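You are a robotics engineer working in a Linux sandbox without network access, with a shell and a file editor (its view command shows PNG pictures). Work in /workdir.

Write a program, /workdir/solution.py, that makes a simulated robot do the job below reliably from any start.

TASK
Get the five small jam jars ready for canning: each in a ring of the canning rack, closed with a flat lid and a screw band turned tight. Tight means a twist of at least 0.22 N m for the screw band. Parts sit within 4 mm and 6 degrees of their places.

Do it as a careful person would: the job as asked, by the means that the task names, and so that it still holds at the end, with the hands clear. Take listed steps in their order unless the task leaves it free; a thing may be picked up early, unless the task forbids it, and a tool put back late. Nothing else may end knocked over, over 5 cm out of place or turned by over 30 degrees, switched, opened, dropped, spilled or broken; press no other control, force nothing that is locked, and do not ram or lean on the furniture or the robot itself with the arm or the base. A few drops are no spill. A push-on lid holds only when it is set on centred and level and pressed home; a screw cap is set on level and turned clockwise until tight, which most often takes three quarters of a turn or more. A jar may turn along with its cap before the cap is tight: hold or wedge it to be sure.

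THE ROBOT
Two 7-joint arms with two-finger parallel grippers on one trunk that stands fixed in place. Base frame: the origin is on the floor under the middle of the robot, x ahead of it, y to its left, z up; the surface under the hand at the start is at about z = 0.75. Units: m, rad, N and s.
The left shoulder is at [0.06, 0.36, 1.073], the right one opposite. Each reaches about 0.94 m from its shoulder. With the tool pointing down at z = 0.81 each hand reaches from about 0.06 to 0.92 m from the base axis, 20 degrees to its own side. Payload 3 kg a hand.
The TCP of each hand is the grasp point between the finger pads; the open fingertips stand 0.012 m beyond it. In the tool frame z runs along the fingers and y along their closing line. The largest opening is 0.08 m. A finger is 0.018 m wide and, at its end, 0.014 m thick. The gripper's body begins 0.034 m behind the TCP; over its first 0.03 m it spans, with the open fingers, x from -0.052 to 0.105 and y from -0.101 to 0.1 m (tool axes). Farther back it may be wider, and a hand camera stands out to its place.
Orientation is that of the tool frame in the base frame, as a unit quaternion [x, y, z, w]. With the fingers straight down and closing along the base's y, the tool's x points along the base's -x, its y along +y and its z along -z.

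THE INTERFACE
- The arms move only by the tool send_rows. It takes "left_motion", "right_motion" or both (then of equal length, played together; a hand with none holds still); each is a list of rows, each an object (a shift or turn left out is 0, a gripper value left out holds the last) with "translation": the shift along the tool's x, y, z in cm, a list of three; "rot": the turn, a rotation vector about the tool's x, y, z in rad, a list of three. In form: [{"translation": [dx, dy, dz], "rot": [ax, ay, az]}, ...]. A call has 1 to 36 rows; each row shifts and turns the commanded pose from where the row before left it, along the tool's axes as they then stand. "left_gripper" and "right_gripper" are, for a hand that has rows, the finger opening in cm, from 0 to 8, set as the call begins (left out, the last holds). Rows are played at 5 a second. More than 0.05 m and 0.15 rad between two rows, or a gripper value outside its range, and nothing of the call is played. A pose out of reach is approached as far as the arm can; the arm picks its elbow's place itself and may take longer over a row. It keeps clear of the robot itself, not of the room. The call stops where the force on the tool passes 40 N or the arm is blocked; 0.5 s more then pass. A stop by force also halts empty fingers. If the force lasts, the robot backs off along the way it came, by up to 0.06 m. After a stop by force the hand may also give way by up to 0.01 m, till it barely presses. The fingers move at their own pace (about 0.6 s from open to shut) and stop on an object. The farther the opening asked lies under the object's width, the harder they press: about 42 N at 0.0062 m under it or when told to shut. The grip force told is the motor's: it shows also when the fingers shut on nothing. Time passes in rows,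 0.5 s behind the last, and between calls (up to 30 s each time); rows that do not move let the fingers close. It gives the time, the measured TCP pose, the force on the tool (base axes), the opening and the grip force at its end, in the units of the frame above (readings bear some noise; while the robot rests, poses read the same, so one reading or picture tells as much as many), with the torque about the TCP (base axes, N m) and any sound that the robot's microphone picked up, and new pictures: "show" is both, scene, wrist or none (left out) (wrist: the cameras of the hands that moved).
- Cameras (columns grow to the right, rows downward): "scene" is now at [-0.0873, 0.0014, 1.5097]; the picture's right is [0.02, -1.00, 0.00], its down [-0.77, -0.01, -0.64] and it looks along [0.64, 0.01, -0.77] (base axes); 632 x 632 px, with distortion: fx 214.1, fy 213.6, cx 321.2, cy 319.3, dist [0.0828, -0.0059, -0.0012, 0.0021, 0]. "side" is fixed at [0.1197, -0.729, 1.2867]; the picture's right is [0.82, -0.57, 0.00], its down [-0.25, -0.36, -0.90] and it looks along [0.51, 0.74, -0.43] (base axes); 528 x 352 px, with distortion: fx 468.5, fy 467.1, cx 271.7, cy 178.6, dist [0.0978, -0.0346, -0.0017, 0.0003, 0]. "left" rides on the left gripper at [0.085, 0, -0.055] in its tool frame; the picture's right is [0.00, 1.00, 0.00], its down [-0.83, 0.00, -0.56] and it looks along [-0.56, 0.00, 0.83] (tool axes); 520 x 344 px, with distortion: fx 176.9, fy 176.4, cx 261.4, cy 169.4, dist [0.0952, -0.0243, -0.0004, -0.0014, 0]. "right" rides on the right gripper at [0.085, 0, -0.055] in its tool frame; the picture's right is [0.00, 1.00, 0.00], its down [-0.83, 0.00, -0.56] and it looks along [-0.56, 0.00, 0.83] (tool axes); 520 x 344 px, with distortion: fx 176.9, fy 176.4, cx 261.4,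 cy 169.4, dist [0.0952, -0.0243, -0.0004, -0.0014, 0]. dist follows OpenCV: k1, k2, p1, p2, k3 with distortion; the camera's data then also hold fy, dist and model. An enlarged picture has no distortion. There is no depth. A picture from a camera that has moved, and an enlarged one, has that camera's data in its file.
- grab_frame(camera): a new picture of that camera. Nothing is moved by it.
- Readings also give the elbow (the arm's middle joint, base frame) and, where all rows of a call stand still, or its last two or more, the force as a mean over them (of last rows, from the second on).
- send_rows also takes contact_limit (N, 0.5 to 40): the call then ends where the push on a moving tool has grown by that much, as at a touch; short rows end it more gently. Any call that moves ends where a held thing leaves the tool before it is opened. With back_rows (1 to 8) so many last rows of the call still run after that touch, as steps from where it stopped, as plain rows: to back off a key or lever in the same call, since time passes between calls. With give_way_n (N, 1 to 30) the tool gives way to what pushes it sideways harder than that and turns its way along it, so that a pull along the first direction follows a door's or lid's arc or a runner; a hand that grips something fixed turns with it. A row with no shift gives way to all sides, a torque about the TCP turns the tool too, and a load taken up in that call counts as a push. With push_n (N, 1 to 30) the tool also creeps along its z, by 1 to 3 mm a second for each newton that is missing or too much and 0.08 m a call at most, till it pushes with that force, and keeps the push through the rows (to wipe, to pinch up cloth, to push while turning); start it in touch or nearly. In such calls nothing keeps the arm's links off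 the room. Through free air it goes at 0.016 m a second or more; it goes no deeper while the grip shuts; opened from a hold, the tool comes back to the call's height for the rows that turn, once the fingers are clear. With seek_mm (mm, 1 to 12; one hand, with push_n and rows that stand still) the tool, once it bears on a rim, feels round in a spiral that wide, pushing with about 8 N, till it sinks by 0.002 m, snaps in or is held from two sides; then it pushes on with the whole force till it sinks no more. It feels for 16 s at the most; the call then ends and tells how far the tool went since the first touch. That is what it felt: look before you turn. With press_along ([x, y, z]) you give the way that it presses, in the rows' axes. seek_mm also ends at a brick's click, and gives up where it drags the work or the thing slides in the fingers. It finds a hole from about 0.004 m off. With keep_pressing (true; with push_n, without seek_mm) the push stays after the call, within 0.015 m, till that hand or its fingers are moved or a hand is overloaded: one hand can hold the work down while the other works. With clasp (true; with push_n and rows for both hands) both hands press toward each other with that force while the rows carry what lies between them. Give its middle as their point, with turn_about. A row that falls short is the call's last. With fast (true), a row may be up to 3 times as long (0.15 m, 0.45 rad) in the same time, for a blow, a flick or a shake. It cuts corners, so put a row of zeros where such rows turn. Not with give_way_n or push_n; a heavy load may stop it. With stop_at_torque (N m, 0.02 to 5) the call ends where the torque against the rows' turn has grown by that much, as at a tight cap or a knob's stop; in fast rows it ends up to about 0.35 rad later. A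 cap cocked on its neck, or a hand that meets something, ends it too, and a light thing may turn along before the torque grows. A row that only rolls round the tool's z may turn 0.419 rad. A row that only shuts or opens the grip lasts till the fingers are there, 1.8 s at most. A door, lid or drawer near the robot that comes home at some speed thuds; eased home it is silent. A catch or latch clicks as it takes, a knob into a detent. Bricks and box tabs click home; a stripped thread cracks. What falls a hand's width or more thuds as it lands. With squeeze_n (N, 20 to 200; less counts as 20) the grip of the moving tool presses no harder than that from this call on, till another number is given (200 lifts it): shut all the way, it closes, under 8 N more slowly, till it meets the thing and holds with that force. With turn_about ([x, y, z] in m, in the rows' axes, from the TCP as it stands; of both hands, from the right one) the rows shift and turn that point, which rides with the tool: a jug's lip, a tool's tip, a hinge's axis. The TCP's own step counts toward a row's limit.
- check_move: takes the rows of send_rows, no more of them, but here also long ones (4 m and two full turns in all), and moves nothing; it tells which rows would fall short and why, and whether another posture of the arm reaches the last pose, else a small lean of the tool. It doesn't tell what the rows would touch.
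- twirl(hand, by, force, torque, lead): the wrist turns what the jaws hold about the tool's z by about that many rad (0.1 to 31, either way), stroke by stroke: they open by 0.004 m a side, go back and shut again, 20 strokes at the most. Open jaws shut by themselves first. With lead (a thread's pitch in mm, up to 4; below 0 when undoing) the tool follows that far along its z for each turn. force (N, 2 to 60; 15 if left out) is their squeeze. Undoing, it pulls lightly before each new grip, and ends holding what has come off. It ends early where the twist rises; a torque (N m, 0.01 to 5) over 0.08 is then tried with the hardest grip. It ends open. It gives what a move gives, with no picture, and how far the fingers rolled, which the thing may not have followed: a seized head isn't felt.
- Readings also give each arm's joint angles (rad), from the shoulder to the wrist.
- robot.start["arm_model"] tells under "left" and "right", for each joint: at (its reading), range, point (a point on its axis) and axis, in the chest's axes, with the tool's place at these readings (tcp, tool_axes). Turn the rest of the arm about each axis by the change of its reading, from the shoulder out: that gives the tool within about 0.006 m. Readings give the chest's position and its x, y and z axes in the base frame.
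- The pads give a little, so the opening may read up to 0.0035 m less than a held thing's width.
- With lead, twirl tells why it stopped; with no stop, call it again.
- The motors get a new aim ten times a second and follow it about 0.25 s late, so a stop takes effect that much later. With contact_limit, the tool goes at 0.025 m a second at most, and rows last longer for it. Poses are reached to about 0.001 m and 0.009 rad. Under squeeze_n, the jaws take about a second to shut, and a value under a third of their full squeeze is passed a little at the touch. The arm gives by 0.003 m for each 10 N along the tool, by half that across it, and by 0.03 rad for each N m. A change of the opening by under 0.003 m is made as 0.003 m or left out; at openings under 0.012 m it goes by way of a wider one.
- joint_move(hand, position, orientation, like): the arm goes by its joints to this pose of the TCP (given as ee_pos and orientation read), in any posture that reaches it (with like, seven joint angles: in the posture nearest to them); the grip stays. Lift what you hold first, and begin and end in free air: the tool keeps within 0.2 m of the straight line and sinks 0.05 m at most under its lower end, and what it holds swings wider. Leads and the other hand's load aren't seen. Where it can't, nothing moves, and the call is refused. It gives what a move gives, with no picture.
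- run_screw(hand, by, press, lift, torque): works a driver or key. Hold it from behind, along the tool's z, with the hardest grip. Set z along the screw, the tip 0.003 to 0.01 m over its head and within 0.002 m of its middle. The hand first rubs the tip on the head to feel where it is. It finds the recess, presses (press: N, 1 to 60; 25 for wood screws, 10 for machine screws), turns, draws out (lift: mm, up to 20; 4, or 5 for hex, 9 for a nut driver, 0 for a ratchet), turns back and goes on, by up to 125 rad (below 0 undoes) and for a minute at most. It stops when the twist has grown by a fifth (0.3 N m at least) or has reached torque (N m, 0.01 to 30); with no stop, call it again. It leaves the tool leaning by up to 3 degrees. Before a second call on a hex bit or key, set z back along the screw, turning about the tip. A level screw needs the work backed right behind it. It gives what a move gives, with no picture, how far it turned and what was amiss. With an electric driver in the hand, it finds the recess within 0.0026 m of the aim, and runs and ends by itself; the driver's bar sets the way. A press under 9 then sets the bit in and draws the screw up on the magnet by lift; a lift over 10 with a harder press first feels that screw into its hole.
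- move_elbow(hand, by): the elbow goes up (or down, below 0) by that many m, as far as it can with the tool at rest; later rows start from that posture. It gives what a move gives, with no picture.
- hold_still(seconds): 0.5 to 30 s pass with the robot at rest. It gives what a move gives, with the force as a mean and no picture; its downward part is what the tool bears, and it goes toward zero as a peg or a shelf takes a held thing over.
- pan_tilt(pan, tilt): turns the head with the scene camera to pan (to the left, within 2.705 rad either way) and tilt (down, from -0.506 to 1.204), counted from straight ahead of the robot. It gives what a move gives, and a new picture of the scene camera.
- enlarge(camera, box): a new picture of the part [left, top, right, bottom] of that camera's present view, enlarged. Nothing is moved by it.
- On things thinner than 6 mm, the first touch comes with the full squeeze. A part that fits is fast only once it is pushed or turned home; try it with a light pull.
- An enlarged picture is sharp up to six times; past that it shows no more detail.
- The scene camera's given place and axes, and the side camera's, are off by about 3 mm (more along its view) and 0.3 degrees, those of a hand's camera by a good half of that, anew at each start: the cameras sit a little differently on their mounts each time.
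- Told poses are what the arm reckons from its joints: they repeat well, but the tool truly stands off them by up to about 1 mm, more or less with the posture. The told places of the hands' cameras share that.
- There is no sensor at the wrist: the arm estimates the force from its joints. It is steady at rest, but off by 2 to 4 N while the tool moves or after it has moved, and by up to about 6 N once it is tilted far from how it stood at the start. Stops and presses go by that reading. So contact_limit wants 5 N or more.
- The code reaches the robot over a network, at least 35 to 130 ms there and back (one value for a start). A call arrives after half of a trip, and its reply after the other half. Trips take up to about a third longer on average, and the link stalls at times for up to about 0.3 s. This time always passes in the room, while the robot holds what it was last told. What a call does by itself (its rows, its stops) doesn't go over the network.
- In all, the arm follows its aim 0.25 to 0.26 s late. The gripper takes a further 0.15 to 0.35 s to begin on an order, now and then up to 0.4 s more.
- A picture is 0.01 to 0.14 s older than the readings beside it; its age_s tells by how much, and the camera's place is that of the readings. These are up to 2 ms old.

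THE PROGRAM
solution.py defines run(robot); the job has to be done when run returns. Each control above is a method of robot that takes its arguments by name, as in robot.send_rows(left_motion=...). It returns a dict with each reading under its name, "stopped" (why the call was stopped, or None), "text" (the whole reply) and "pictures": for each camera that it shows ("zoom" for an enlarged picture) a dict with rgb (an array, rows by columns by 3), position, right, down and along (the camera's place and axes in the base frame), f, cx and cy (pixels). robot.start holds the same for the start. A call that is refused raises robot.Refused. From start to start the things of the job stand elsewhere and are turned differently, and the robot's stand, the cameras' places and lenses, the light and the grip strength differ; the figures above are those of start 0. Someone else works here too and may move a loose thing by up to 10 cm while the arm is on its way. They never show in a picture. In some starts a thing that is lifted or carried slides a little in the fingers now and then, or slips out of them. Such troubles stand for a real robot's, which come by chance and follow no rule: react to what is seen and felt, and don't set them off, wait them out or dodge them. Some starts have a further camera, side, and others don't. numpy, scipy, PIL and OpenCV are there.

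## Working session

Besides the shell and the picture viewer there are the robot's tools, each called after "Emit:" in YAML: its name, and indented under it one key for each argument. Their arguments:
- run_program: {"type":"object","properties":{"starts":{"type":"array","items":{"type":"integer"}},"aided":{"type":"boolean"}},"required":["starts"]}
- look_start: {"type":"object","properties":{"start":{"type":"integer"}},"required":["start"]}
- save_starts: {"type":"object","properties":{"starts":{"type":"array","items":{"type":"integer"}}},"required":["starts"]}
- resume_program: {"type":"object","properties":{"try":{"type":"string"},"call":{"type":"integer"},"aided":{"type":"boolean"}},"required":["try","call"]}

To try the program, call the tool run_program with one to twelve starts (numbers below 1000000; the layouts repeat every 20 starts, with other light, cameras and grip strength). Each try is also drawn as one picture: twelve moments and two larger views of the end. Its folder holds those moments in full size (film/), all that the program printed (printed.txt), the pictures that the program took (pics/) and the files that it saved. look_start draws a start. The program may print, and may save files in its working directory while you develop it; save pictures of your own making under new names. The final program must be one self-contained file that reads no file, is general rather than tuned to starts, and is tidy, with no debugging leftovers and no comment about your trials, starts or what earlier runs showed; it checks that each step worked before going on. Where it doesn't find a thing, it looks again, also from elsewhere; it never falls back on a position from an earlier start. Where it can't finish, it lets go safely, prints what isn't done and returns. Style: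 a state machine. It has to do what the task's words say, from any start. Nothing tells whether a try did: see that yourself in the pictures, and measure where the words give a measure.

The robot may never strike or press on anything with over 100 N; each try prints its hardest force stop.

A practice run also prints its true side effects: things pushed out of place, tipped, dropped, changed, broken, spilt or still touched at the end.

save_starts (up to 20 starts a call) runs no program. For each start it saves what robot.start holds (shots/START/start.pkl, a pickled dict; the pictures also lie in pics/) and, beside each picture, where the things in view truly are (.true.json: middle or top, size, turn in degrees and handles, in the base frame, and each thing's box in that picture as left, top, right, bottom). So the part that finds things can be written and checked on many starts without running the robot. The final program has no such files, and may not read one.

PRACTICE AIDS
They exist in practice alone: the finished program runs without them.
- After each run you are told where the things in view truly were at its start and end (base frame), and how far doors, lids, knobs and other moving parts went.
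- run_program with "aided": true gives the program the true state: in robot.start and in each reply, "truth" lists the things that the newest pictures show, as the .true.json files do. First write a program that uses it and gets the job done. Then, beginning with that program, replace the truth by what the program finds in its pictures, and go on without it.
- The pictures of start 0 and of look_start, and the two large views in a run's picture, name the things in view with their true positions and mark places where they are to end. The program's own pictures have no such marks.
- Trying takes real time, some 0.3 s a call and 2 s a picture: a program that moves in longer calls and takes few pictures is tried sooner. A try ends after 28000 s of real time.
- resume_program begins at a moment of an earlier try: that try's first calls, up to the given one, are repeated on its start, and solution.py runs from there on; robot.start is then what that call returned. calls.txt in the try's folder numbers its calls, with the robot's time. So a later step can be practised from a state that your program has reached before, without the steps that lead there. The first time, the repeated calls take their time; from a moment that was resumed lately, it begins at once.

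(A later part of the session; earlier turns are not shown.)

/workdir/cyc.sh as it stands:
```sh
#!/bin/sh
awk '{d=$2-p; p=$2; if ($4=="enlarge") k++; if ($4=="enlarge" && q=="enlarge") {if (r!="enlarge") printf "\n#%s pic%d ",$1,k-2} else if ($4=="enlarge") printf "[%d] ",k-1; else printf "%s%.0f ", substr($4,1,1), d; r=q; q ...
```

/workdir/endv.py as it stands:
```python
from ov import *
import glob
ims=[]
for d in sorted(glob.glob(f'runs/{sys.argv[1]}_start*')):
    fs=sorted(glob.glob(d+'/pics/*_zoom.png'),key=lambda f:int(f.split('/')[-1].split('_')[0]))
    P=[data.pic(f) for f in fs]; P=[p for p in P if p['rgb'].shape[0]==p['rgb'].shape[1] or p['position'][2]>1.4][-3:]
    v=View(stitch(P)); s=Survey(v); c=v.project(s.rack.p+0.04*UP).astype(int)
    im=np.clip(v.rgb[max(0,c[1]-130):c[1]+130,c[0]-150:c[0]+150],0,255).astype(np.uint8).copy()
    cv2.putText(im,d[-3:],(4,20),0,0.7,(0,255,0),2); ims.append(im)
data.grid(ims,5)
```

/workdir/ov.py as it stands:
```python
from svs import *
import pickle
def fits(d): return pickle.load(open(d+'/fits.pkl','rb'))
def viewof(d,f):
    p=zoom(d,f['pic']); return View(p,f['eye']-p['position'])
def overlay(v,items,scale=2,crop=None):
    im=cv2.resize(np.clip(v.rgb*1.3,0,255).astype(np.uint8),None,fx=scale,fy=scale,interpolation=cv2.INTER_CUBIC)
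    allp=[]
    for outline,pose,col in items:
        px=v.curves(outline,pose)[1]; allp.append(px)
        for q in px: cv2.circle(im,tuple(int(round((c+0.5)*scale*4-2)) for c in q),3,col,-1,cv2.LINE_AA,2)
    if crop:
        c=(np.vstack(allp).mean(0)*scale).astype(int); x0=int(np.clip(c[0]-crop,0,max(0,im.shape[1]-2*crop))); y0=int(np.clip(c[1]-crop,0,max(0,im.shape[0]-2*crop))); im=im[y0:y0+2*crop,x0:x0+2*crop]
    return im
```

View /workdir/v/a.png

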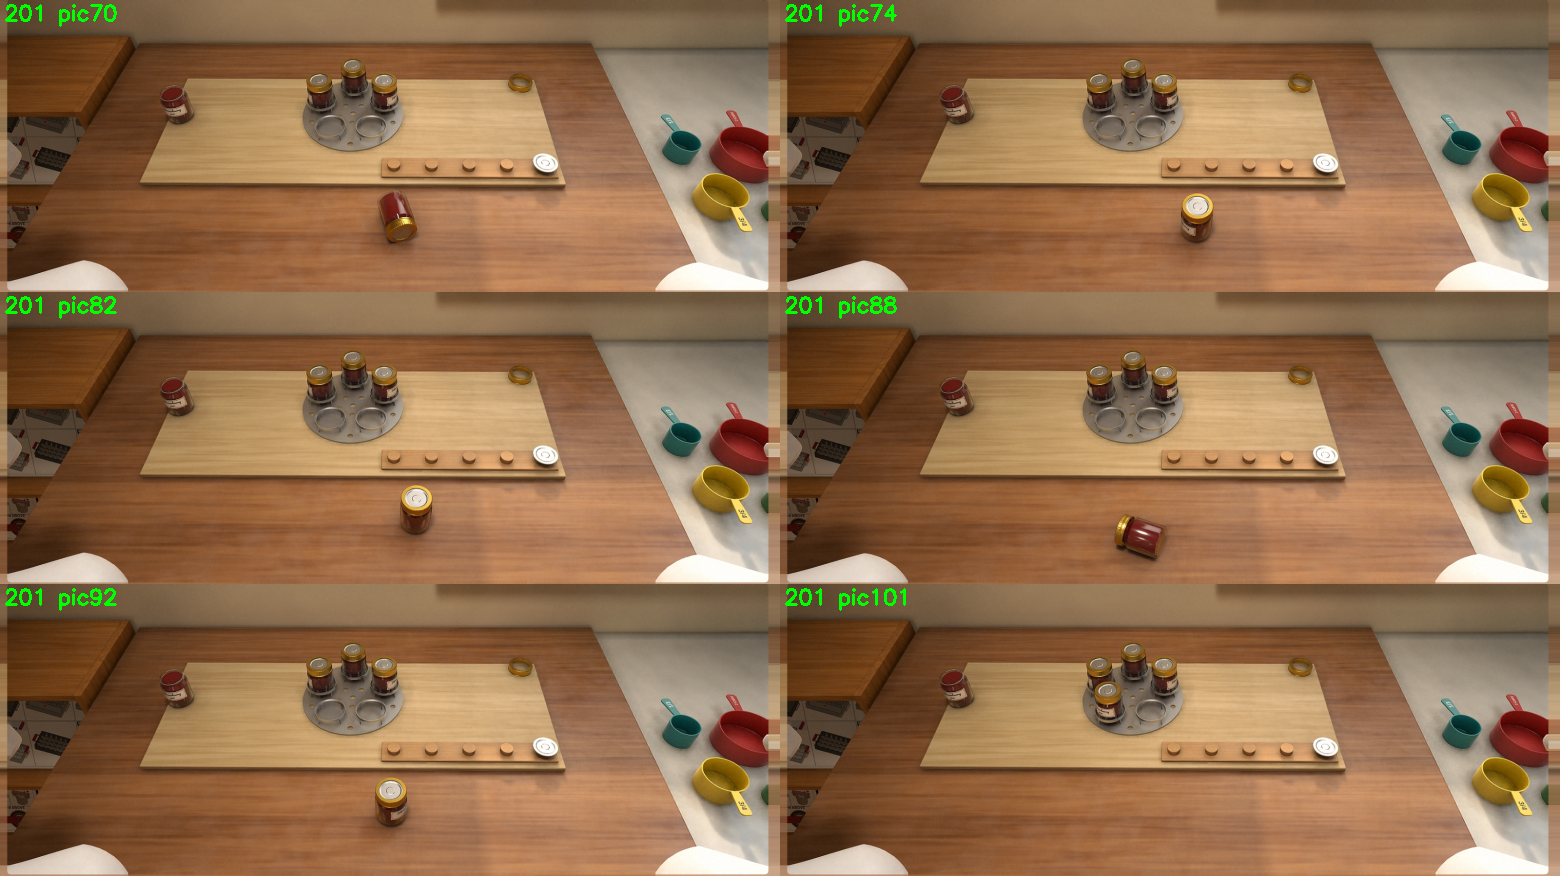

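Emit:
run_program:
  starts: [220,223,225,227,228,232,234,235,237,239]

```text
start 220: the program ran to its end; ended at 1029 s after 654 calls; force stops 0; side effects: none; picture: runs/030_start220/film.png
truly, at the start (base frame, m): canning rack middle [0.707, 0.088, 0.774], turned -92.0 degrees; small jam jar middle [0.788, 0.276, 0.799], turned 178.0 degrees; flat lid middle [0.547, 0.001, 0.781], turned -92.0 degrees; small jam jar middle [0.645, 0.357, 0.799], turned -65.0 degrees; flat lid middle [0.545, -0.074, 0.781], turned -92.0 degrees; small jam jar middle [0.765, 0.55, 0.777], turned 177.0 degrees; flat lid middle [0.542, -0.149, 0.781], turned -92.0 degrees; small jam jar middle [0.684, 0.266, 0.799], turned 35.0 degrees; flat lid middle [0.54, -0.224, 0.781], turned -92.0 degrees; small jam jar middle [0.542, 0.152, 0.799], turned -96.0 degrees; flat lid middle [0.537, -0.299, 0.781], turned -92.0 degrees; screw band middle [0.776, -0.105, 0.769], turned -92.0 degrees; screw band middle [0.752, -0.225, 0.769], turned -2.0 degrees; screw band middle [0.637, -0.352, 0.766], turned 73.0 degrees; screw band middle [0.619, -0.129, 0.769], turned -158.0 degrees; screw band middle [0.737, -0.341, 0.769], turned -113.0 degrees
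truly, at the end (base frame, m): canning rack middle [0.707, 0.088, 0.774], turned -92.0 degrees; small jam jar middle [0.65, 0.133, 0.803], turned -99.0 degrees; flat lid middle [0.781, 0.085, 0.84], turned -85.0 degrees; small jam jar middle [0.727, 0.017, 0.803], turned 0.0 degrees; flat lid middle [0.733, 0.157, 0.84], turned 55.0 degrees; small jam jar middle [0.647, 0.046, 0.803], turned 132.0 degrees; flat lid middle [0.727, 0.017, 0.84], turned 39.0 degrees; small jam jar middle [0.733, 0.156, 0.803], turned 128.0 degrees; flat lid middle [0.65, 0.133, 0.84], turned 59.0 degrees; small jam jar middle [0.781, 0.085, 0.803], turned -119.0 degrees; flat lid middle [0.647, 0.046, 0.84], turned 73.0 degrees; screw band middle [0.727, 0.017, 0.836], turned 84.0 degrees; screw band middle [0.65, 0.133, 0.836], turned -125.0 degrees; screw band middle [0.733, 0.156, 0.836], turned -119.0 degrees; screw band middle [0.781, 0.085, 0.836], turned -43.0 degrees; screw band middle [0.647, 0.046, 0.836], turned 50.0 degrees
Trouble: the rack does not show
All five jars stand closed in the rack.

start 223: the program ran to its end; ended at 1009 s after 610 calls; force stops 0; side effects: none; picture: runs/030_start223/film.png
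truly, at the start (base frame, m): canning rack middle [0.727, 0.131, 0.774], turned -91.0 degrees; small jam jar middle [0.747, 0.34, 0.799], turned 79.0 degrees; flat lid middle [0.568, 0.043, 0.781], turned -91.0 degrees; small jam jar middle [0.718, 0.426, 0.799], turned 68.0 degrees; flat lid middle [0.567, -0.032, 0.781], turned -91.0 degrees; small jam jar middle [0.79, 0.532, 0.799], turned -31.0 degrees; flat lid middle [0.565, -0.107, 0.781], turned -91.0 degrees; small jam jar middle [0.662, 0.322, 0.799], turned -74.0 degrees; flat lid middle [0.563, -0.182, 0.781], turned -91.0 degrees; small jam jar middle [0.592, 0.411, 0.799], turned 57.0 degrees; flat lid middle [0.561, -0.257, 0.781], turned -91.0 degrees; screw band middle [0.798, -0.061, 0.769], turned -91.0 degrees; screw band middle [0.8, -0.355, 0.757], turned 153.0 degrees; screw band middle [0.652, -0.296, 0.769], turned 72.0 degrees; screw band middle [0.658, -0.033, 0.769], turned -63.0 degrees; screw band middle [0.647, -0.179, 0.769], turned 113.0 degrees
truly, at the end (base frame, m): canning rack middle [0.727, 0.131, 0.774], turned -91.0 degrees; small jam jar middle [0.75, 0.06, 0.803], turned -143.0 degrees; flat lid middle [0.802, 0.129, 0.84], turned 75.0 degrees; small jam jar middle [0.669, 0.176, 0.803], turned 179.0 degrees; flat lid middle [0.753, 0.2, 0.84], turned 91.0 degrees; small jam jar middle [0.668, 0.089, 0.803], turned 123.0 degrees; flat lid middle [0.75, 0.06, 0.84], turned 110.0 degrees; small jam jar middle [0.802, 0.129, 0.803], turned 43.0 degrees; flat lid middle [0.67, 0.176, 0.84], turned 97.0 degrees; small jam jar middle [0.753, 0.2, 0.803], turned 176.0 degrees; flat lid middle [0.668, 0.089, 0.84], turned 155.0 degrees; screw band middle [0.669, 0.176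, 0.836], turned 16.0 degrees; screw band middle [0.668, 0.089, 0.836], turned -178.0 degrees; screw band middle [0.75, 0.06, 0.836], turned -69.0 degrees; screw band middle [0.802, 0.129, 0.836], turned -168.0 degrees; screw band middle [0.753, 0.2, 0.836], turned 40.0 degrees
All five jars stand closed in the rack.

start 225: the program ran to its end; ended at 1009 s after 593 calls; force stops 0; side effects: none; picture: runs/030_start225/film.png
truly, at the start (base frame, m): canning rack middle [0.693, 0.004, 0.774], turned -89.0 degrees; small jam jar middle [0.775, 0.172, 0.799], turned 1.0 degrees; flat lid middle [0.538, -0.09, 0.781], turned -89.0 degrees; small jam jar middle [0.756, 0.276, 0.799], turned 161.0 degrees; flat lid middle [0.539, -0.165, 0.781], turned -89.0 degrees; small jam jar middle [0.51, 0.265, 0.799], turned 22.0 degrees; flat lid middle [0.54, -0.24, 0.781], turned -89.0 degrees; small jam jar middle [0.624, 0.17, 0.799], turned 154.0 degrees; flat lid middle [0.541, -0.315, 0.781], turned -89.0 degrees; small jam jar middle [0.632, 0.385, 0.799], turned -147.0 degrees; flat lid middle [0.542, -0.39, 0.781], turned -89.0 degrees; screw band middle [0.771, -0.185, 0.769], turned -89.0 degrees; screw band middle [0.785, -0.288, 0.769], turned 97.0 degrees; screw band middle [0.644, -0.465, 0.757], turned 154.0 degrees; screw band middle [0.646, -0.201, 0.769], turned 32.0 degrees; screw band middle [0.696, -0.375, 0.769], turned -8.0 degrees
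truly, at the end (base frame, m): canning rack middle [0.693, 0.004, 0.774], turned -89.0 degrees; small jam jar middle [0.717, 0.075, 0.803], turned 113.0 degrees; flat lid middle [0.768, 0.005, 0.84], turned 50.0 degrees; small jam jar middle [0.634, 0.048, 0.803], turned -148.0 degrees; flat lid middle [0.719, -0.065, 0.84], turned -4.0 degrees; small jam jar middle [0.718, -0.066, 0.803], turned 50.0 degrees; flat lid middle [0.717, 0.075, 0.84], turned 85.0 degrees; small jam jar middle [0.768, 0.005, 0.803], turned -110.0 degrees; flat lid middle [0.635, -0.04, 0.84], turned 71.0 degrees; small jam jar middle [0.635, -0.04, 0.803], turned -74.0 degrees; flat lid middle [0.634, 0.047, 0.84], turned 49.0 degrees; screw band middle [0.635, -0.04, 0.836], turned 177.0 degrees; screw band middle [0.634, 0.048, 0.836], turned -7.0 degrees; screw band middle [0.718, -0.066, 0.836], turned 64.0 degrees; screw band middle [0.768, 0.005, 0.836], turned -99.0 degrees; screw band middle [0.717, 0.075, 0.836], turned -50.0 degrees
All five jars stand closed in the rack.

start 227: the program ran to its end; ended at 1032 s after 593 calls; force stops 0; side effects: none; picture: runs/030_start227/film.png
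truly, at the start (base frame, m): canning rack middle [0.739, 0.08, 0.774], turned -92.0 degrees; small jam jar middle [0.738, 0.247, 0.799], turned 14.0 degrees; flat lid middle [0.543, -0.001, 0.781], turned -92.0 degrees; small jam jar middle [0.54, 0.267, 0.799], turned -14.0 degrees; flat lid middle [0.541, -0.076, 0.781], turned -92.0 degrees; small jam jar middle [0.744, 0.489, 0.799], turned -89.0 degrees; flat lid middle [0.538, -0.151, 0.781], turned -92.0 degrees; small jam jar middle [0.657, 0.291, 0.799], turned -171.0 degrees; flat lid middle [0.536, -0.226, 0.781], turned -92.0 degrees; small jam jar middle [0.604, 0.415, 0.799], turned 178.0 degrees; flat lid middle [0.534, -0.301, 0.781], turned -92.0 degrees; screw band middle [0.772, -0.106, 0.769], turned -92.0 degrees; screw band middle [0.774, -0.201, 0.769], turned -92.0 degrees; screw band middle [0.697, -0.33, 0.769], turned 163.0 degrees; screw band middle [0.647, -0.101, 0.769], turned -149.0 degrees; screw band middle [0.773, -0.374, 0.757], turned 77.0 degrees
truly, at the end (base frame, m): canning rack middle [0.739, 0.08, 0.774], turned -92.0 degrees; small jam jar middle [0.76, 0.008, 0.803], turned 90.0 degrees; flat lid middle [0.812, 0.077, 0.84], turned 55.0 degrees; small jam jar middle [0.813, 0.077, 0.803], turned 85.0 degrees; flat lid middle [0.766, 0.15, 0.84], turned 54.0 degrees; small jam jar middle [0.678, 0.039, 0.803], turned -27.0 degrees; flat lid middle [0.76, 0.008, 0.84], turned 40.0 degrees; small jam jar middle [0.765, 0.15, 0.803], turned -79.0 degrees; flat lid middle [0.682, 0.126, 0.84], turned 77.0 degrees; small jam jar middle [0.681, 0.126, 0.803], turned -92.0 degrees; flat lid middle [0.678, 0.038, 0.84], turned 65.0 degrees; screw band middle [0.76,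 0.008, 0.836], turned 177.0 degrees; screw band middle [0.681, 0.126, 0.836], turned -165.0 degrees; screw band middle [0.765, 0.15, 0.836], turned 61.0 degrees; screw band middle [0.813, 0.077, 0.836], turned 96.0 degrees; screw band middle [0.678, 0.039, 0.836], turned 52.0 degrees
Trouble: the fingers did not shut on the band
All five jars stand closed in the rack.

start 228: the program ran to its end; ended at 1117 s after 665 calls; force stops 0; side effects: none; picture: runs/030_start228/film.png
truly, at the start (base frame, m): canning rack middle [0.811, 0.088, 0.774], turned -92.0 degrees; small jam jar middle [0.824, 0.29, 0.799], turned 45.0 degrees; flat lid middle [0.652, 0.001, 0.781], turned -92.0 degrees; small jam jar middle [0.715, 0.5, 0.799], turned -71.0 degrees; flat lid middle [0.65, -0.074, 0.781], turned -92.0 degrees; small jam jar middle [0.9, 0.389, 0.799], turned 71.0 degrees; flat lid middle [0.648, -0.149, 0.781], turned -92.0 degrees; small jam jar middle [0.707, 0.28, 0.799], turned 16.0 degrees; flat lid middle [0.645, -0.224, 0.781], turned -92.0 degrees; small jam jar middle [0.681, 0.416, 0.799], turned 66.0 degrees; flat lid middle [0.643, -0.299, 0.781], turned -92.0 degrees; screw band middle [0.839, -0.127, 0.769], turned -90.0 degrees; screw band middle [0.8, -0.326, 0.769], turned 15.0 degrees; screw band middle [0.691, -0.401, 0.757], turned -56.0 degrees; screw band middle [0.732, -0.134, 0.769], turned -115.0 degrees; screw band middle [0.897, -0.221, 0.769], turned 63.0 degrees
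truly, at the end (base frame, m): canning rack middle [0.811, 0.088, 0.774], turned -92.0 degrees; small jam jar middle [0.833, 0.018, 0.803], turned 147.0 degrees; flat lid middle [0.887, 0.087, 0.84], turned 69.0 degrees; small jam jar middle [0.753, 0.133, 0.803], turned 12.0 degrees; flat lid middle [0.837, 0.16, 0.84], turned 71.0 degrees; small jam jar middle [0.751, 0.047, 0.803], turned 40.0 degrees; flat lid middle [0.833, 0.018, 0.84], turned 76.0 degrees; small jam jar middle [0.887, 0.087, 0.803], turned 135.0 degrees; flat lid middle [0.753, 0.133, 0.84], turned 82.0 degrees; small jam jar middle [0.836, 0.159, 0.803], turned 158.0 degrees; flat lid middle [0.75, 0.047, 0.84], turned 116.0 degrees; screw band middle [0.833, 0.018, 0.836], turned -35.0 degrees; screw band middle [0.753, 0.133, 0.836], turned -78.0 degrees; screw band middle [0.836, 0.159, 0.836], turned -176.0 degrees; screw band middle [0.887, 0.087, 0.836], turned 138.0 degrees; screw band middle [0.751, 0.047, 0.836], turned 143.0 degrees
Trouble: the lid has slipped out
Trouble: the open jar has slipped out
Trouble: the jar is not where it stood
All five jars stand closed in the rack.

start 232: the program ran to its end; ended at 1132 s after 673 calls; force stops 0; side effects: none; picture: runs/030_start232/film.png
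truly, at the start (base frame, m): canning rack middle [0.761, -0.004, 0.774], turned -90.0 degrees; small jam jar middle [0.771, 0.173, 0.799], turned -1.0 degrees; flat lid middle [0.605, -0.097, 0.781], turned -90.0 degrees; small jam jar middle [0.677, 0.302, 0.799], turned 74.0 degrees; flat lid middle [0.605, -0.172, 0.781], turned -90.0 degrees; small jam jar middle [0.834, 0.275, 0.799], turned -52.0 degrees; flat lid middle [0.606, -0.247, 0.781], turned -90.0 degrees; small jam jar middle [0.662, 0.187, 0.799], turned -38.0 degrees; flat lid middle [0.606, -0.322, 0.781], turned -90.0 degrees; small jam jar middle [0.629, 0.387, 0.799], turned -16.0 degrees; flat lid middle [0.607, -0.397, 0.781], turned -90.0 degrees; screw band middle [0.79, -0.177, 0.769], turned 83.0 degrees; screw band middle [0.734, -0.375, 0.769], turned 0.0 degrees; screw band middle [0.736, -0.501, 0.757], turned -32.0 degrees; screw band middle [0.697, -0.223, 0.769], turned -176.0 degrees; screw band middle [0.848, -0.442, 0.767], turned -155.0 degrees
truly, at the end (base frame, m): canning rack middle [0.761, -0.004, 0.774], turned -90.0 degrees; small jam jar middle [0.786, -0.074, 0.803], turned 84.0 degrees; flat lid middle [0.835, -0.005, 0.84], turned 52.0 degrees; small jam jar middle [0.784, 0.066, 0.803], turned -142.0 degrees; flat lid middle [0.786, -0.074, 0.84], turned 46.0 degrees; small jam jar middle [0.702, 0.04, 0.803], turned 120.0 degrees; flat lid middle [0.784, 0.066, 0.84], turned 130.0 degrees; small jam jar middle [0.836, -0.005, 0.803], turned 45.0 degrees; flat lid middle [0.702, -0.049, 0.84], turned 72.0 degrees; small jam jar middle [0.703, -0.049, 0.803], turned 56.0 degrees; flat lid middle [0.702, 0.04, 0.84], turned 171.0 degrees; screw band middle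 [0.786, -0.074, 0.836], turned 5.0 degrees; screw band middle [0.784, 0.066, 0.836], turned -48.0 degrees; screw band middle [0.703, -0.049, 0.836], turned -126.0 degrees; screw band middle [0.836, -0.005, 0.836], turned 13.0 degrees; screw band middle [0.702, 0.04, 0.836], turned 34.0 degrees
Trouble: the jar is not where it stood
Trouble: the closed jar has slipped out
All five jars stand closed in the rack.

start 234: the program ran to its end; ended at 1038 s after 609 calls; force stops 0; side effects: none; picture: runs/030_start234/film.png
truly, at the start (base frame, m): canning rack middle [0.733, 0.124, 0.774], turned -94.0 degrees; small jam jar middle [0.824, 0.298, 0.799], turned 121.0 degrees; flat lid middle [0.571, 0.042, 0.781], turned -94.0 degrees; small jam jar middle [0.578, 0.295, 0.799], turned -130.0 degrees; flat lid middle [0.566, -0.033, 0.781], turned -94.0 degrees; small jam jar middle [0.77, 0.453, 0.799], turned -138.0 degrees; flat lid middle [0.561, -0.108, 0.781], turned -94.0 degrees; small jam jar middle [0.676, 0.318, 0.799], turned -77.0 degrees; flat lid middle [0.556, -0.183, 0.781], turned -94.0 degrees; small jam jar middle [0.646, 0.469, 0.799], turned 129.0 degrees; flat lid middle [0.551, -0.257, 0.781], turned -94.0 degrees; screw band middle [0.778, -0.034, 0.769], turned -178.0 degrees; screw band middle [0.764, -0.136, 0.769], turned 26.0 degrees; screw band middle [0.663, -0.197, 0.769], turned 98.0 degrees; screw band middle [0.695, -0.043, 0.769], turned 87.0 degrees; screw band middle [0.694, -0.324, 0.765], turned -147.0 degrees
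truly, at the end (base frame, m): canning rack middle [0.733, 0.124, 0.774], turned -94.0 degrees; small jam jar middle [0.752, 0.052, 0.803], turned 25.0 degrees; flat lid middle [0.808, 0.119, 0.84], turned 45.0 degrees; small jam jar middle [0.808, 0.118, 0.803], turned -39.0 degrees; flat lid middle [0.762, 0.192, 0.84], turned 51.0 degrees; small jam jar middle [0.671, 0.084, 0.803], turned -54.0 degrees; flat lid middle [0.752, 0.052, 0.84], turned -128.0 degrees; small jam jar middle [0.762, 0.192, 0.803], turned 11.0 degrees; flat lid middle [0.677, 0.171, 0.84], turned 72.0 degrees; small jam jar middle [0.676, 0.171, 0.803], turned -146.0 degrees; flat lid middle [0.671, 0.083, 0.84], turned 76.0 degrees; screw band middle [0.752, 0.052, 0.836], turned 172.0 degrees; screw band middle [0.671, 0.084, 0.836], turned -89.0 degrees; screw band middle [0.762, 0.192, 0.836], turned -24.0 degrees; screw band middle [0.808, 0.118, 0.836], turned -70.0 degrees; screw band middle [0.676, 0.171, 0.836], turned 51.0 degrees
Trouble: the open jar has slipped out
Trouble: the closed jar has slipped out
All five jars stand closed in the rack.

start 235: the program ran to its end; ended at 996 s after 597 calls; force stops 0; side effects: none; picture: runs/030_start235/film.png
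truly, at the start (base frame, m): canning rack middle [0.792, 0.073, 0.774], turned -86.0 degrees; small jam jar middle [0.779, 0.291, 0.799], turned 159.0 degrees; flat lid middle [0.598, -0.011, 0.781], turned -90.0 degrees; small jam jar middle [0.686, 0.389, 0.799], turned -58.0 degrees; flat lid middle [0.598, -0.086, 0.781], turned -90.0 degrees; small jam jar middle [0.757, 0.562, 0.777], turned 4.0 degrees; flat lid middle [0.598, -0.161, 0.781], turned -90.0 degrees; small jam jar middle [0.692, 0.246, 0.799], turned -92.0 degrees; flat lid middle [0.598, -0.236, 0.781], turned -90.0 degrees; small jam jar middle [0.584, 0.41, 0.799], turned 21.0 degrees; flat lid middle [0.598, -0.311, 0.781], turned -90.0 degrees; screw band middle [0.774, -0.15, 0.769], turned 94.0 degrees; screw band middle [0.854, -0.305, 0.769], turned -1.0 degrees; screw band middle [0.655, -0.398, 0.757], turned 144.0 degrees; screw band middle [0.677, -0.152, 0.769], turned 33.0 degrees; screw band middle [0.715, -0.296, 0.769], turned 93.0 degrees
truly, at the end (base frame, m): canning rack middle [0.792, 0.073, 0.774], turned -86.0 degrees; small jam jar middle [0.811, 0.145, 0.803], turned -83.0 degrees; flat lid middle [0.866, 0.078, 0.84], turned 59.0 degrees; small jam jar middle [0.736, 0.026, 0.803], turned 50.0 degrees; flat lid middle [0.82, 0.005, 0.84], turned 46.0 degrees; small jam jar middle [0.73, 0.112, 0.803], turned -87.0 degrees; flat lid middle [0.811, 0.145, 0.84], turned 93.0 degrees; small jam jar middle [0.867, 0.079, 0.803], turned 6.0 degrees; flat lid middle [0.736, 0.026, 0.84], turned 99.0 degrees; small jam jar middle [0.82, 0.005, 0.803], turned 76.0 degrees; flat lid middle [0.729, 0.112, 0.84], turned 88.0 degrees; screw band middle [0.736, 0.026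, 0.836], turned -4.0 degrees; screw band middle [0.73, 0.112, 0.836], turned 71.0 degrees; screw band middle [0.82, 0.005, 0.836], turned 88.0 degrees; screw band middle [0.867, 0.079, 0.836], turned -64.0 degrees; screw band middle [0.811, 0.145, 0.836], turned 6.0 degrees
Trouble: the fingers met something at the open jar
All five jars stand closed in the rack.

start 237: the program ran to its end; ended at 962 s after 572 calls; force stops 0; side effects: none; picture: runs/030_start237/film.png
truly, at the start (base frame, m): canning rack middle [0.747, -0.05, 0.774], turned -92.0 degrees; small jam jar middle [0.797, 0.115, 0.799], turned -151.0 degrees; flat lid middle [0.587, -0.137, 0.781], turned -92.0 degrees; small jam jar middle [0.792, 0.223, 0.799], turned -103.0 degrees; flat lid middle [0.584, -0.212, 0.781], turned -92.0 degrees; small jam jar middle [0.785, 0.331, 0.799], turned 116.0 degrees; flat lid middle [0.581, -0.286, 0.781], turned -92.0 degrees; small jam jar middle [0.676, 0.119, 0.799], turned 111.0 degrees; flat lid middle [0.578, -0.361, 0.781], turned -92.0 degrees; small jam jar middle [0.622, 0.299, 0.799], turned 132.0 degrees; flat lid middle [0.575, -0.436, 0.781], turned -92.0 degrees; screw band middle [0.815, -0.243, 0.769], turned -92.0 degrees; screw band middle [0.684, -0.503, 0.764], turned -83.0 degrees; screw band middle [0.806, -0.382, 0.769], turned 149.0 degrees; screw band middle [0.67, -0.242, 0.769], turned -178.0 degrees; screw band middle [0.653, -0.395, 0.769], turned -124.0 degrees
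truly, at the end (base frame, m): canning rack middle [0.747, -0.05, 0.774], turned -92.0 degrees; small jam jar middle [0.768, -0.121, 0.803], turned -56.0 degrees; flat lid middle [0.821, -0.054, 0.84], turned 24.0 degrees; small jam jar middle [0.689, -0.005, 0.803], turned -14.0 degrees; flat lid middle [0.773, 0.019, 0.84], turned 76.0 degrees; small jam jar middle [0.686, -0.091, 0.803], turned -167.0 degrees; flat lid middle [0.767, -0.121, 0.84], turned 67.0 degrees; small jam jar middle [0.822, -0.054, 0.803], turned -179.0 degrees; flat lid middle [0.689, -0.005, 0.84], turned 80.0 degrees; small jam jar middle [0.773, 0.018, 0.803], turned -129.0 degrees; flat lid middle [0.686, -0.092, 0.84], turned 82.0 degrees; screw band middle [0.689, -0.005, 0.836], turned -169.0 degrees; screw band middle [0.768, -0.121, 0.836], turned -123.0 degrees; screw band middle [0.686, -0.091, 0.836], turned 36.0 degrees; screw band middle [0.822, -0.054, 0.836], turned 32.0 degrees; screw band middle [0.773, 0.018, 0.836], turned 141.0 degrees
All five jars stand closed in the rack.

start 239: the program ran to its end; ended at 1046 s after 596 calls; force stops 0; side effects: none; picture: runs/030_start239/film.png
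truly, at the start (base frame, m): canning rack middle [0.708, 0.127, 0.774], turned -91.0 degrees; small jam jar middle [0.789, 0.331, 0.799], turned -43.0 degrees; flat lid middle [0.549, 0.037, 0.781], turned -91.0 degrees; small jam jar middle [0.767, 0.431, 0.799], turned 80.0 degrees; flat lid middle [0.548, -0.038, 0.781], turned -91.0 degrees; small jam jar middle [0.71, 0.591, 0.777], turned -176.0 degrees; flat lid middle [0.547, -0.113, 0.781], turned -91.0 degrees; small jam jar middle [0.677, 0.293, 0.799], turned 178.0 degrees; flat lid middle [0.546, -0.188, 0.781], turned -91.0 degrees; small jam jar middle [0.6, 0.496, 0.799], turned 24.0 degrees; flat lid middle [0.545, -0.263, 0.781], turned -91.0 degrees; screw band middle [0.748, -0.081, 0.769], turned -150.0 degrees; screw band middle [0.797, -0.22, 0.769], turned 119.0 degrees; screw band middle [0.761, -0.343, 0.757], turned -56.0 degrees; screw band middle [0.669, -0.098, 0.769], turned -91.0 degrees; screw band middle [0.642, -0.232, 0.769], turned 56.0 degrees
truly, at the end (base frame, m): canning rack middle [0.708, 0.127, 0.774], turned -91.0 degrees; small jam jar middle [0.732, 0.196, 0.803], turned 63.0 degrees; flat lid middle [0.782, 0.125, 0.84], turned 74.0 degrees; small jam jar middle [0.65, 0.171, 0.803], turned -177.0 degrees; flat lid middle [0.732, 0.197, 0.84], turned 70.0 degrees; small jam jar middle [0.648, 0.083, 0.803], turned 168.0 degrees; flat lid middle [0.729, 0.056, 0.84], turned 49.0 degrees; small jam jar middle [0.782, 0.124, 0.803], turned -74.0 degrees; flat lid middle [0.649, 0.172, 0.84], turned 90.0 degrees; small jam jar middle [0.73, 0.056, 0.803], turned 85.0 degrees; flat lid middle [0.647, 0.083, 0.84], turned 88.0 degrees; screw band middle [0.73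, 0.056, 0.836], turned 105.0 degrees; screw band middle [0.65, 0.171, 0.836], turned 29.0 degrees; screw band middle [0.648, 0.083, 0.836], turned -66.0 degrees; screw band middle [0.782, 0.124, 0.836], turned 174.0 degrees; screw band middle [0.732, 0.196, 0.836], turned -38.0 degrees
Trouble: the open jar is not where it was
All five jars stand closed in the rack.
```

```bash
cd /workdir; python3 endv.py 030; for s in 220 228 232 234; do echo == $s; ./cyc.sh 030 $s; done; grep -n "^TWIST\|^MAX_T" solution.py
```

```text
== 220
j2 j2 p1 [0] 
#5 pic0 j6 . [6] . j3 j3 . [7] . [8] . [9] . [10] . [11] . [12] . [13] . [14] . [15] . [16] . h1 . h1 . h1 . h1 . h1 . h1 . h1 . h1 . h1 . h1 . h1 . h1 . h1 . h1 . h1 . h1 . h1 . h1 . h1 . h1 . h1 . h1 . h1 . h1 . h1 . h
#170 pic22 j4 . [25] . j3 j3 . [26] . [27] . [28] . [29] . [30] . [31] . [32] . [33] . [34] . h1 . h1 . h1 . h1 . h1 . h1 . h1 . h1 . h1 . j4 . [35] . [36] . [37] . j3 [38] 
#298 pic38 j5 . [41] . j3 j3 . [42] . [43] . [44] . [45] . [46] . [47] . [48] . [49] . [50] . h1 . h1 . h1 . h1 . h1 . h1 . h1 . h1 . h1 . h1 . h1 . h1 . j4 . [51] . [52] . [53] . j3 [54] 
#423 pic54 j5 . [57] . j3 j3 . [58] . [59] . [60] . [61] . [62] . [63] . [64] . [65] . [66] . h1 . h1 . h1 . j4 . [67] . [68] . [69] . j3 [70] 
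#532 pic70 j5 . [73] . j4 . j1 [74] 
#552 pic74 j5 . [77] . [78] . [79] . [80] . [81] . [82] . [83] . [84] . [85] . [86] . h1 . h1 . h1 . j3 . [87] . [88] . [89] . [90] 
#652 pic90 

== 228
j2 j2 p1 [0] 
#5 pic0 j6 . [3] . j3 j3 . [4] . [5] . [6] . [7] . [8] . [9] . [10] . [11] . [12] . [13] . [14] . h1 . h1 . h1 . h1 . j4 . [15] . [16] . j3 . [17] . [18] s13 . [19] . j3 [20] 
#133 pic20 j5 . [23] . j3 j3 . [24] . [25] . [26] . [27] . [28] . [29] . [30] . [31] . [32] . [33] . h1 . h1 . h1 . h1 . j4 . [34] . [35] . [36] . j3 [37] 
#249 pic37 j5 . [40] . j2 j3 . [41] . [42] . [43] . [44] . [45] . [46] . [47] . [48] . [49] . [50] . h1 . h1 . h1 . j3 . [51] . [52] . [53] . j3 [54] 
#371 pic54 j4 . [57] . [58] . j2 j3 . [59] . [60] . [61] . [62] . [63] . [64] . [65] . [66] . [67] . h1 . h1 . h1 . h1 . j4 . [68] . [69] . [70] . j4 [71] 
#484 pic71 j5 . [74] . j3 j3 . [75] . [76] . j2 [77] 
#516 pic77 j4 . [80] . j3 [81] 
#533 pic81 j4 . [84] . j3 [85] 
#543 pic85 j4 . [88] . [89] . [90] . [91] . [92] . [93] . [94] . j4 . [95] . [96] . [97] . [98] . [99] . h1 . h1 . h1 . j3 . [100] . [101] . [102] . j3 [103] 
#664 pic103 

== 232
j2 j2 p1 [0] 
#5 pic0 j5 . [3] . j3 j3 . [4] . [5] . j3 [6] 
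#31 pic6 j5 . [9] . [10] . [11] . [12] . [13] . [14] . [15] . [16] . [17] . [18] . [19] . h1 . h1 . h1 . j1 . [20] . [21] . [22] . j4 [23] 
#132 pic23 j5 . [26] . j3 j3 . [27] . [28] . [29] . [30] . [31] . [32] . [33] . [34] . [35] . h1 . h1 . h1 . j1 . [36] . [37] . [38] . j4 [39] 
#245 pic39 j4 . [42] . j3 j3 . [43] . [44] . [45] . [46] . [47] . [48] . [49] . [50] . [51] . h1 . h1 . h1 . j4 . [52] . [53] . j3 . [54] . [55] . [56] . j3 [57] 
#363 pic57 j4 . [60] . j3 j3 . [61] . [62] . [63] . [64] . [65] . [66] . [67] . [68] . [69] . h1 . h1 . h1 . j1 . [70] . [71] . [72] . j3 [73] 
#477 pic73 j5 . [76] . j3 j3 . [77] . [78] . [79] . [80] . [81] . [82] . [83] . [84] . [85] . [86] . h1 . h1 . h1 . h1 . j1 . [87] . [88] . j4 [89] 
#594 pic89 j4 . [92] . j2 . j2 [93] 
#614 pic93 j4 . [96] . [97] . [98] . h1 . h1 . h1 . j1 . [99] . [100] . [101] . j3 [102] 
#672 pic102 

== 234
j2 j2 p1 [0] 
#5 pic0 j6 . [3] . j3 j3 . [4] . [5] . [6] . [7] . [8] . [9] . [10] . [11] . [12] . [13] . [14] . h1 . h1 . h1 . j4 . [15] . [16] . j3 . [17] . [18] . [19] . j3 [20] 
#122 pic20 j4 . [23] . j2 [24] 
#139 pic24 j4 . [27] . j3 j3 . [28] . [29] . [30] . [31] . [32] . [33] . [34] . [35] . [36] . h1 . h1 . h1 . j4 . [37] . [38] . [39] . j3 [40] 
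#246 pic40 j6 . [43] . j3 j3 . [44] . [45] . [46] . [47] . [48] . [49] . [50] . [51] . [52] . j1 j4 [53] 
#330 pic53 j4 . [56] . [57] . [58] . h1 . h1 . h1 . j3 . [59] . [60] . [61] . j4 [62] 
#387 pic62 j4 . [65] . j3 j3 . [66] . [67] . [68] . [69] . [70] . [71] . [72] . [73] . [74] . h1 . h1 . h1 . j4 . [75] . [76] . [77] . j3 [78] 
#497 pic78 j4 . [81] . j2 j3 . [82] . [83] . [84] . [85] . [86] . [87] . [88] . [89] . [90] . h1 . h1 . h1 . j4 . [91] . [92] . [93] . j3 [94] 
#608 pic94 

1011:TWIST = 0.33            # aimed at; the task asks for 0.22
1012:MAX_TROUBLES = 25
1014:MAX_TIME = 3600
```

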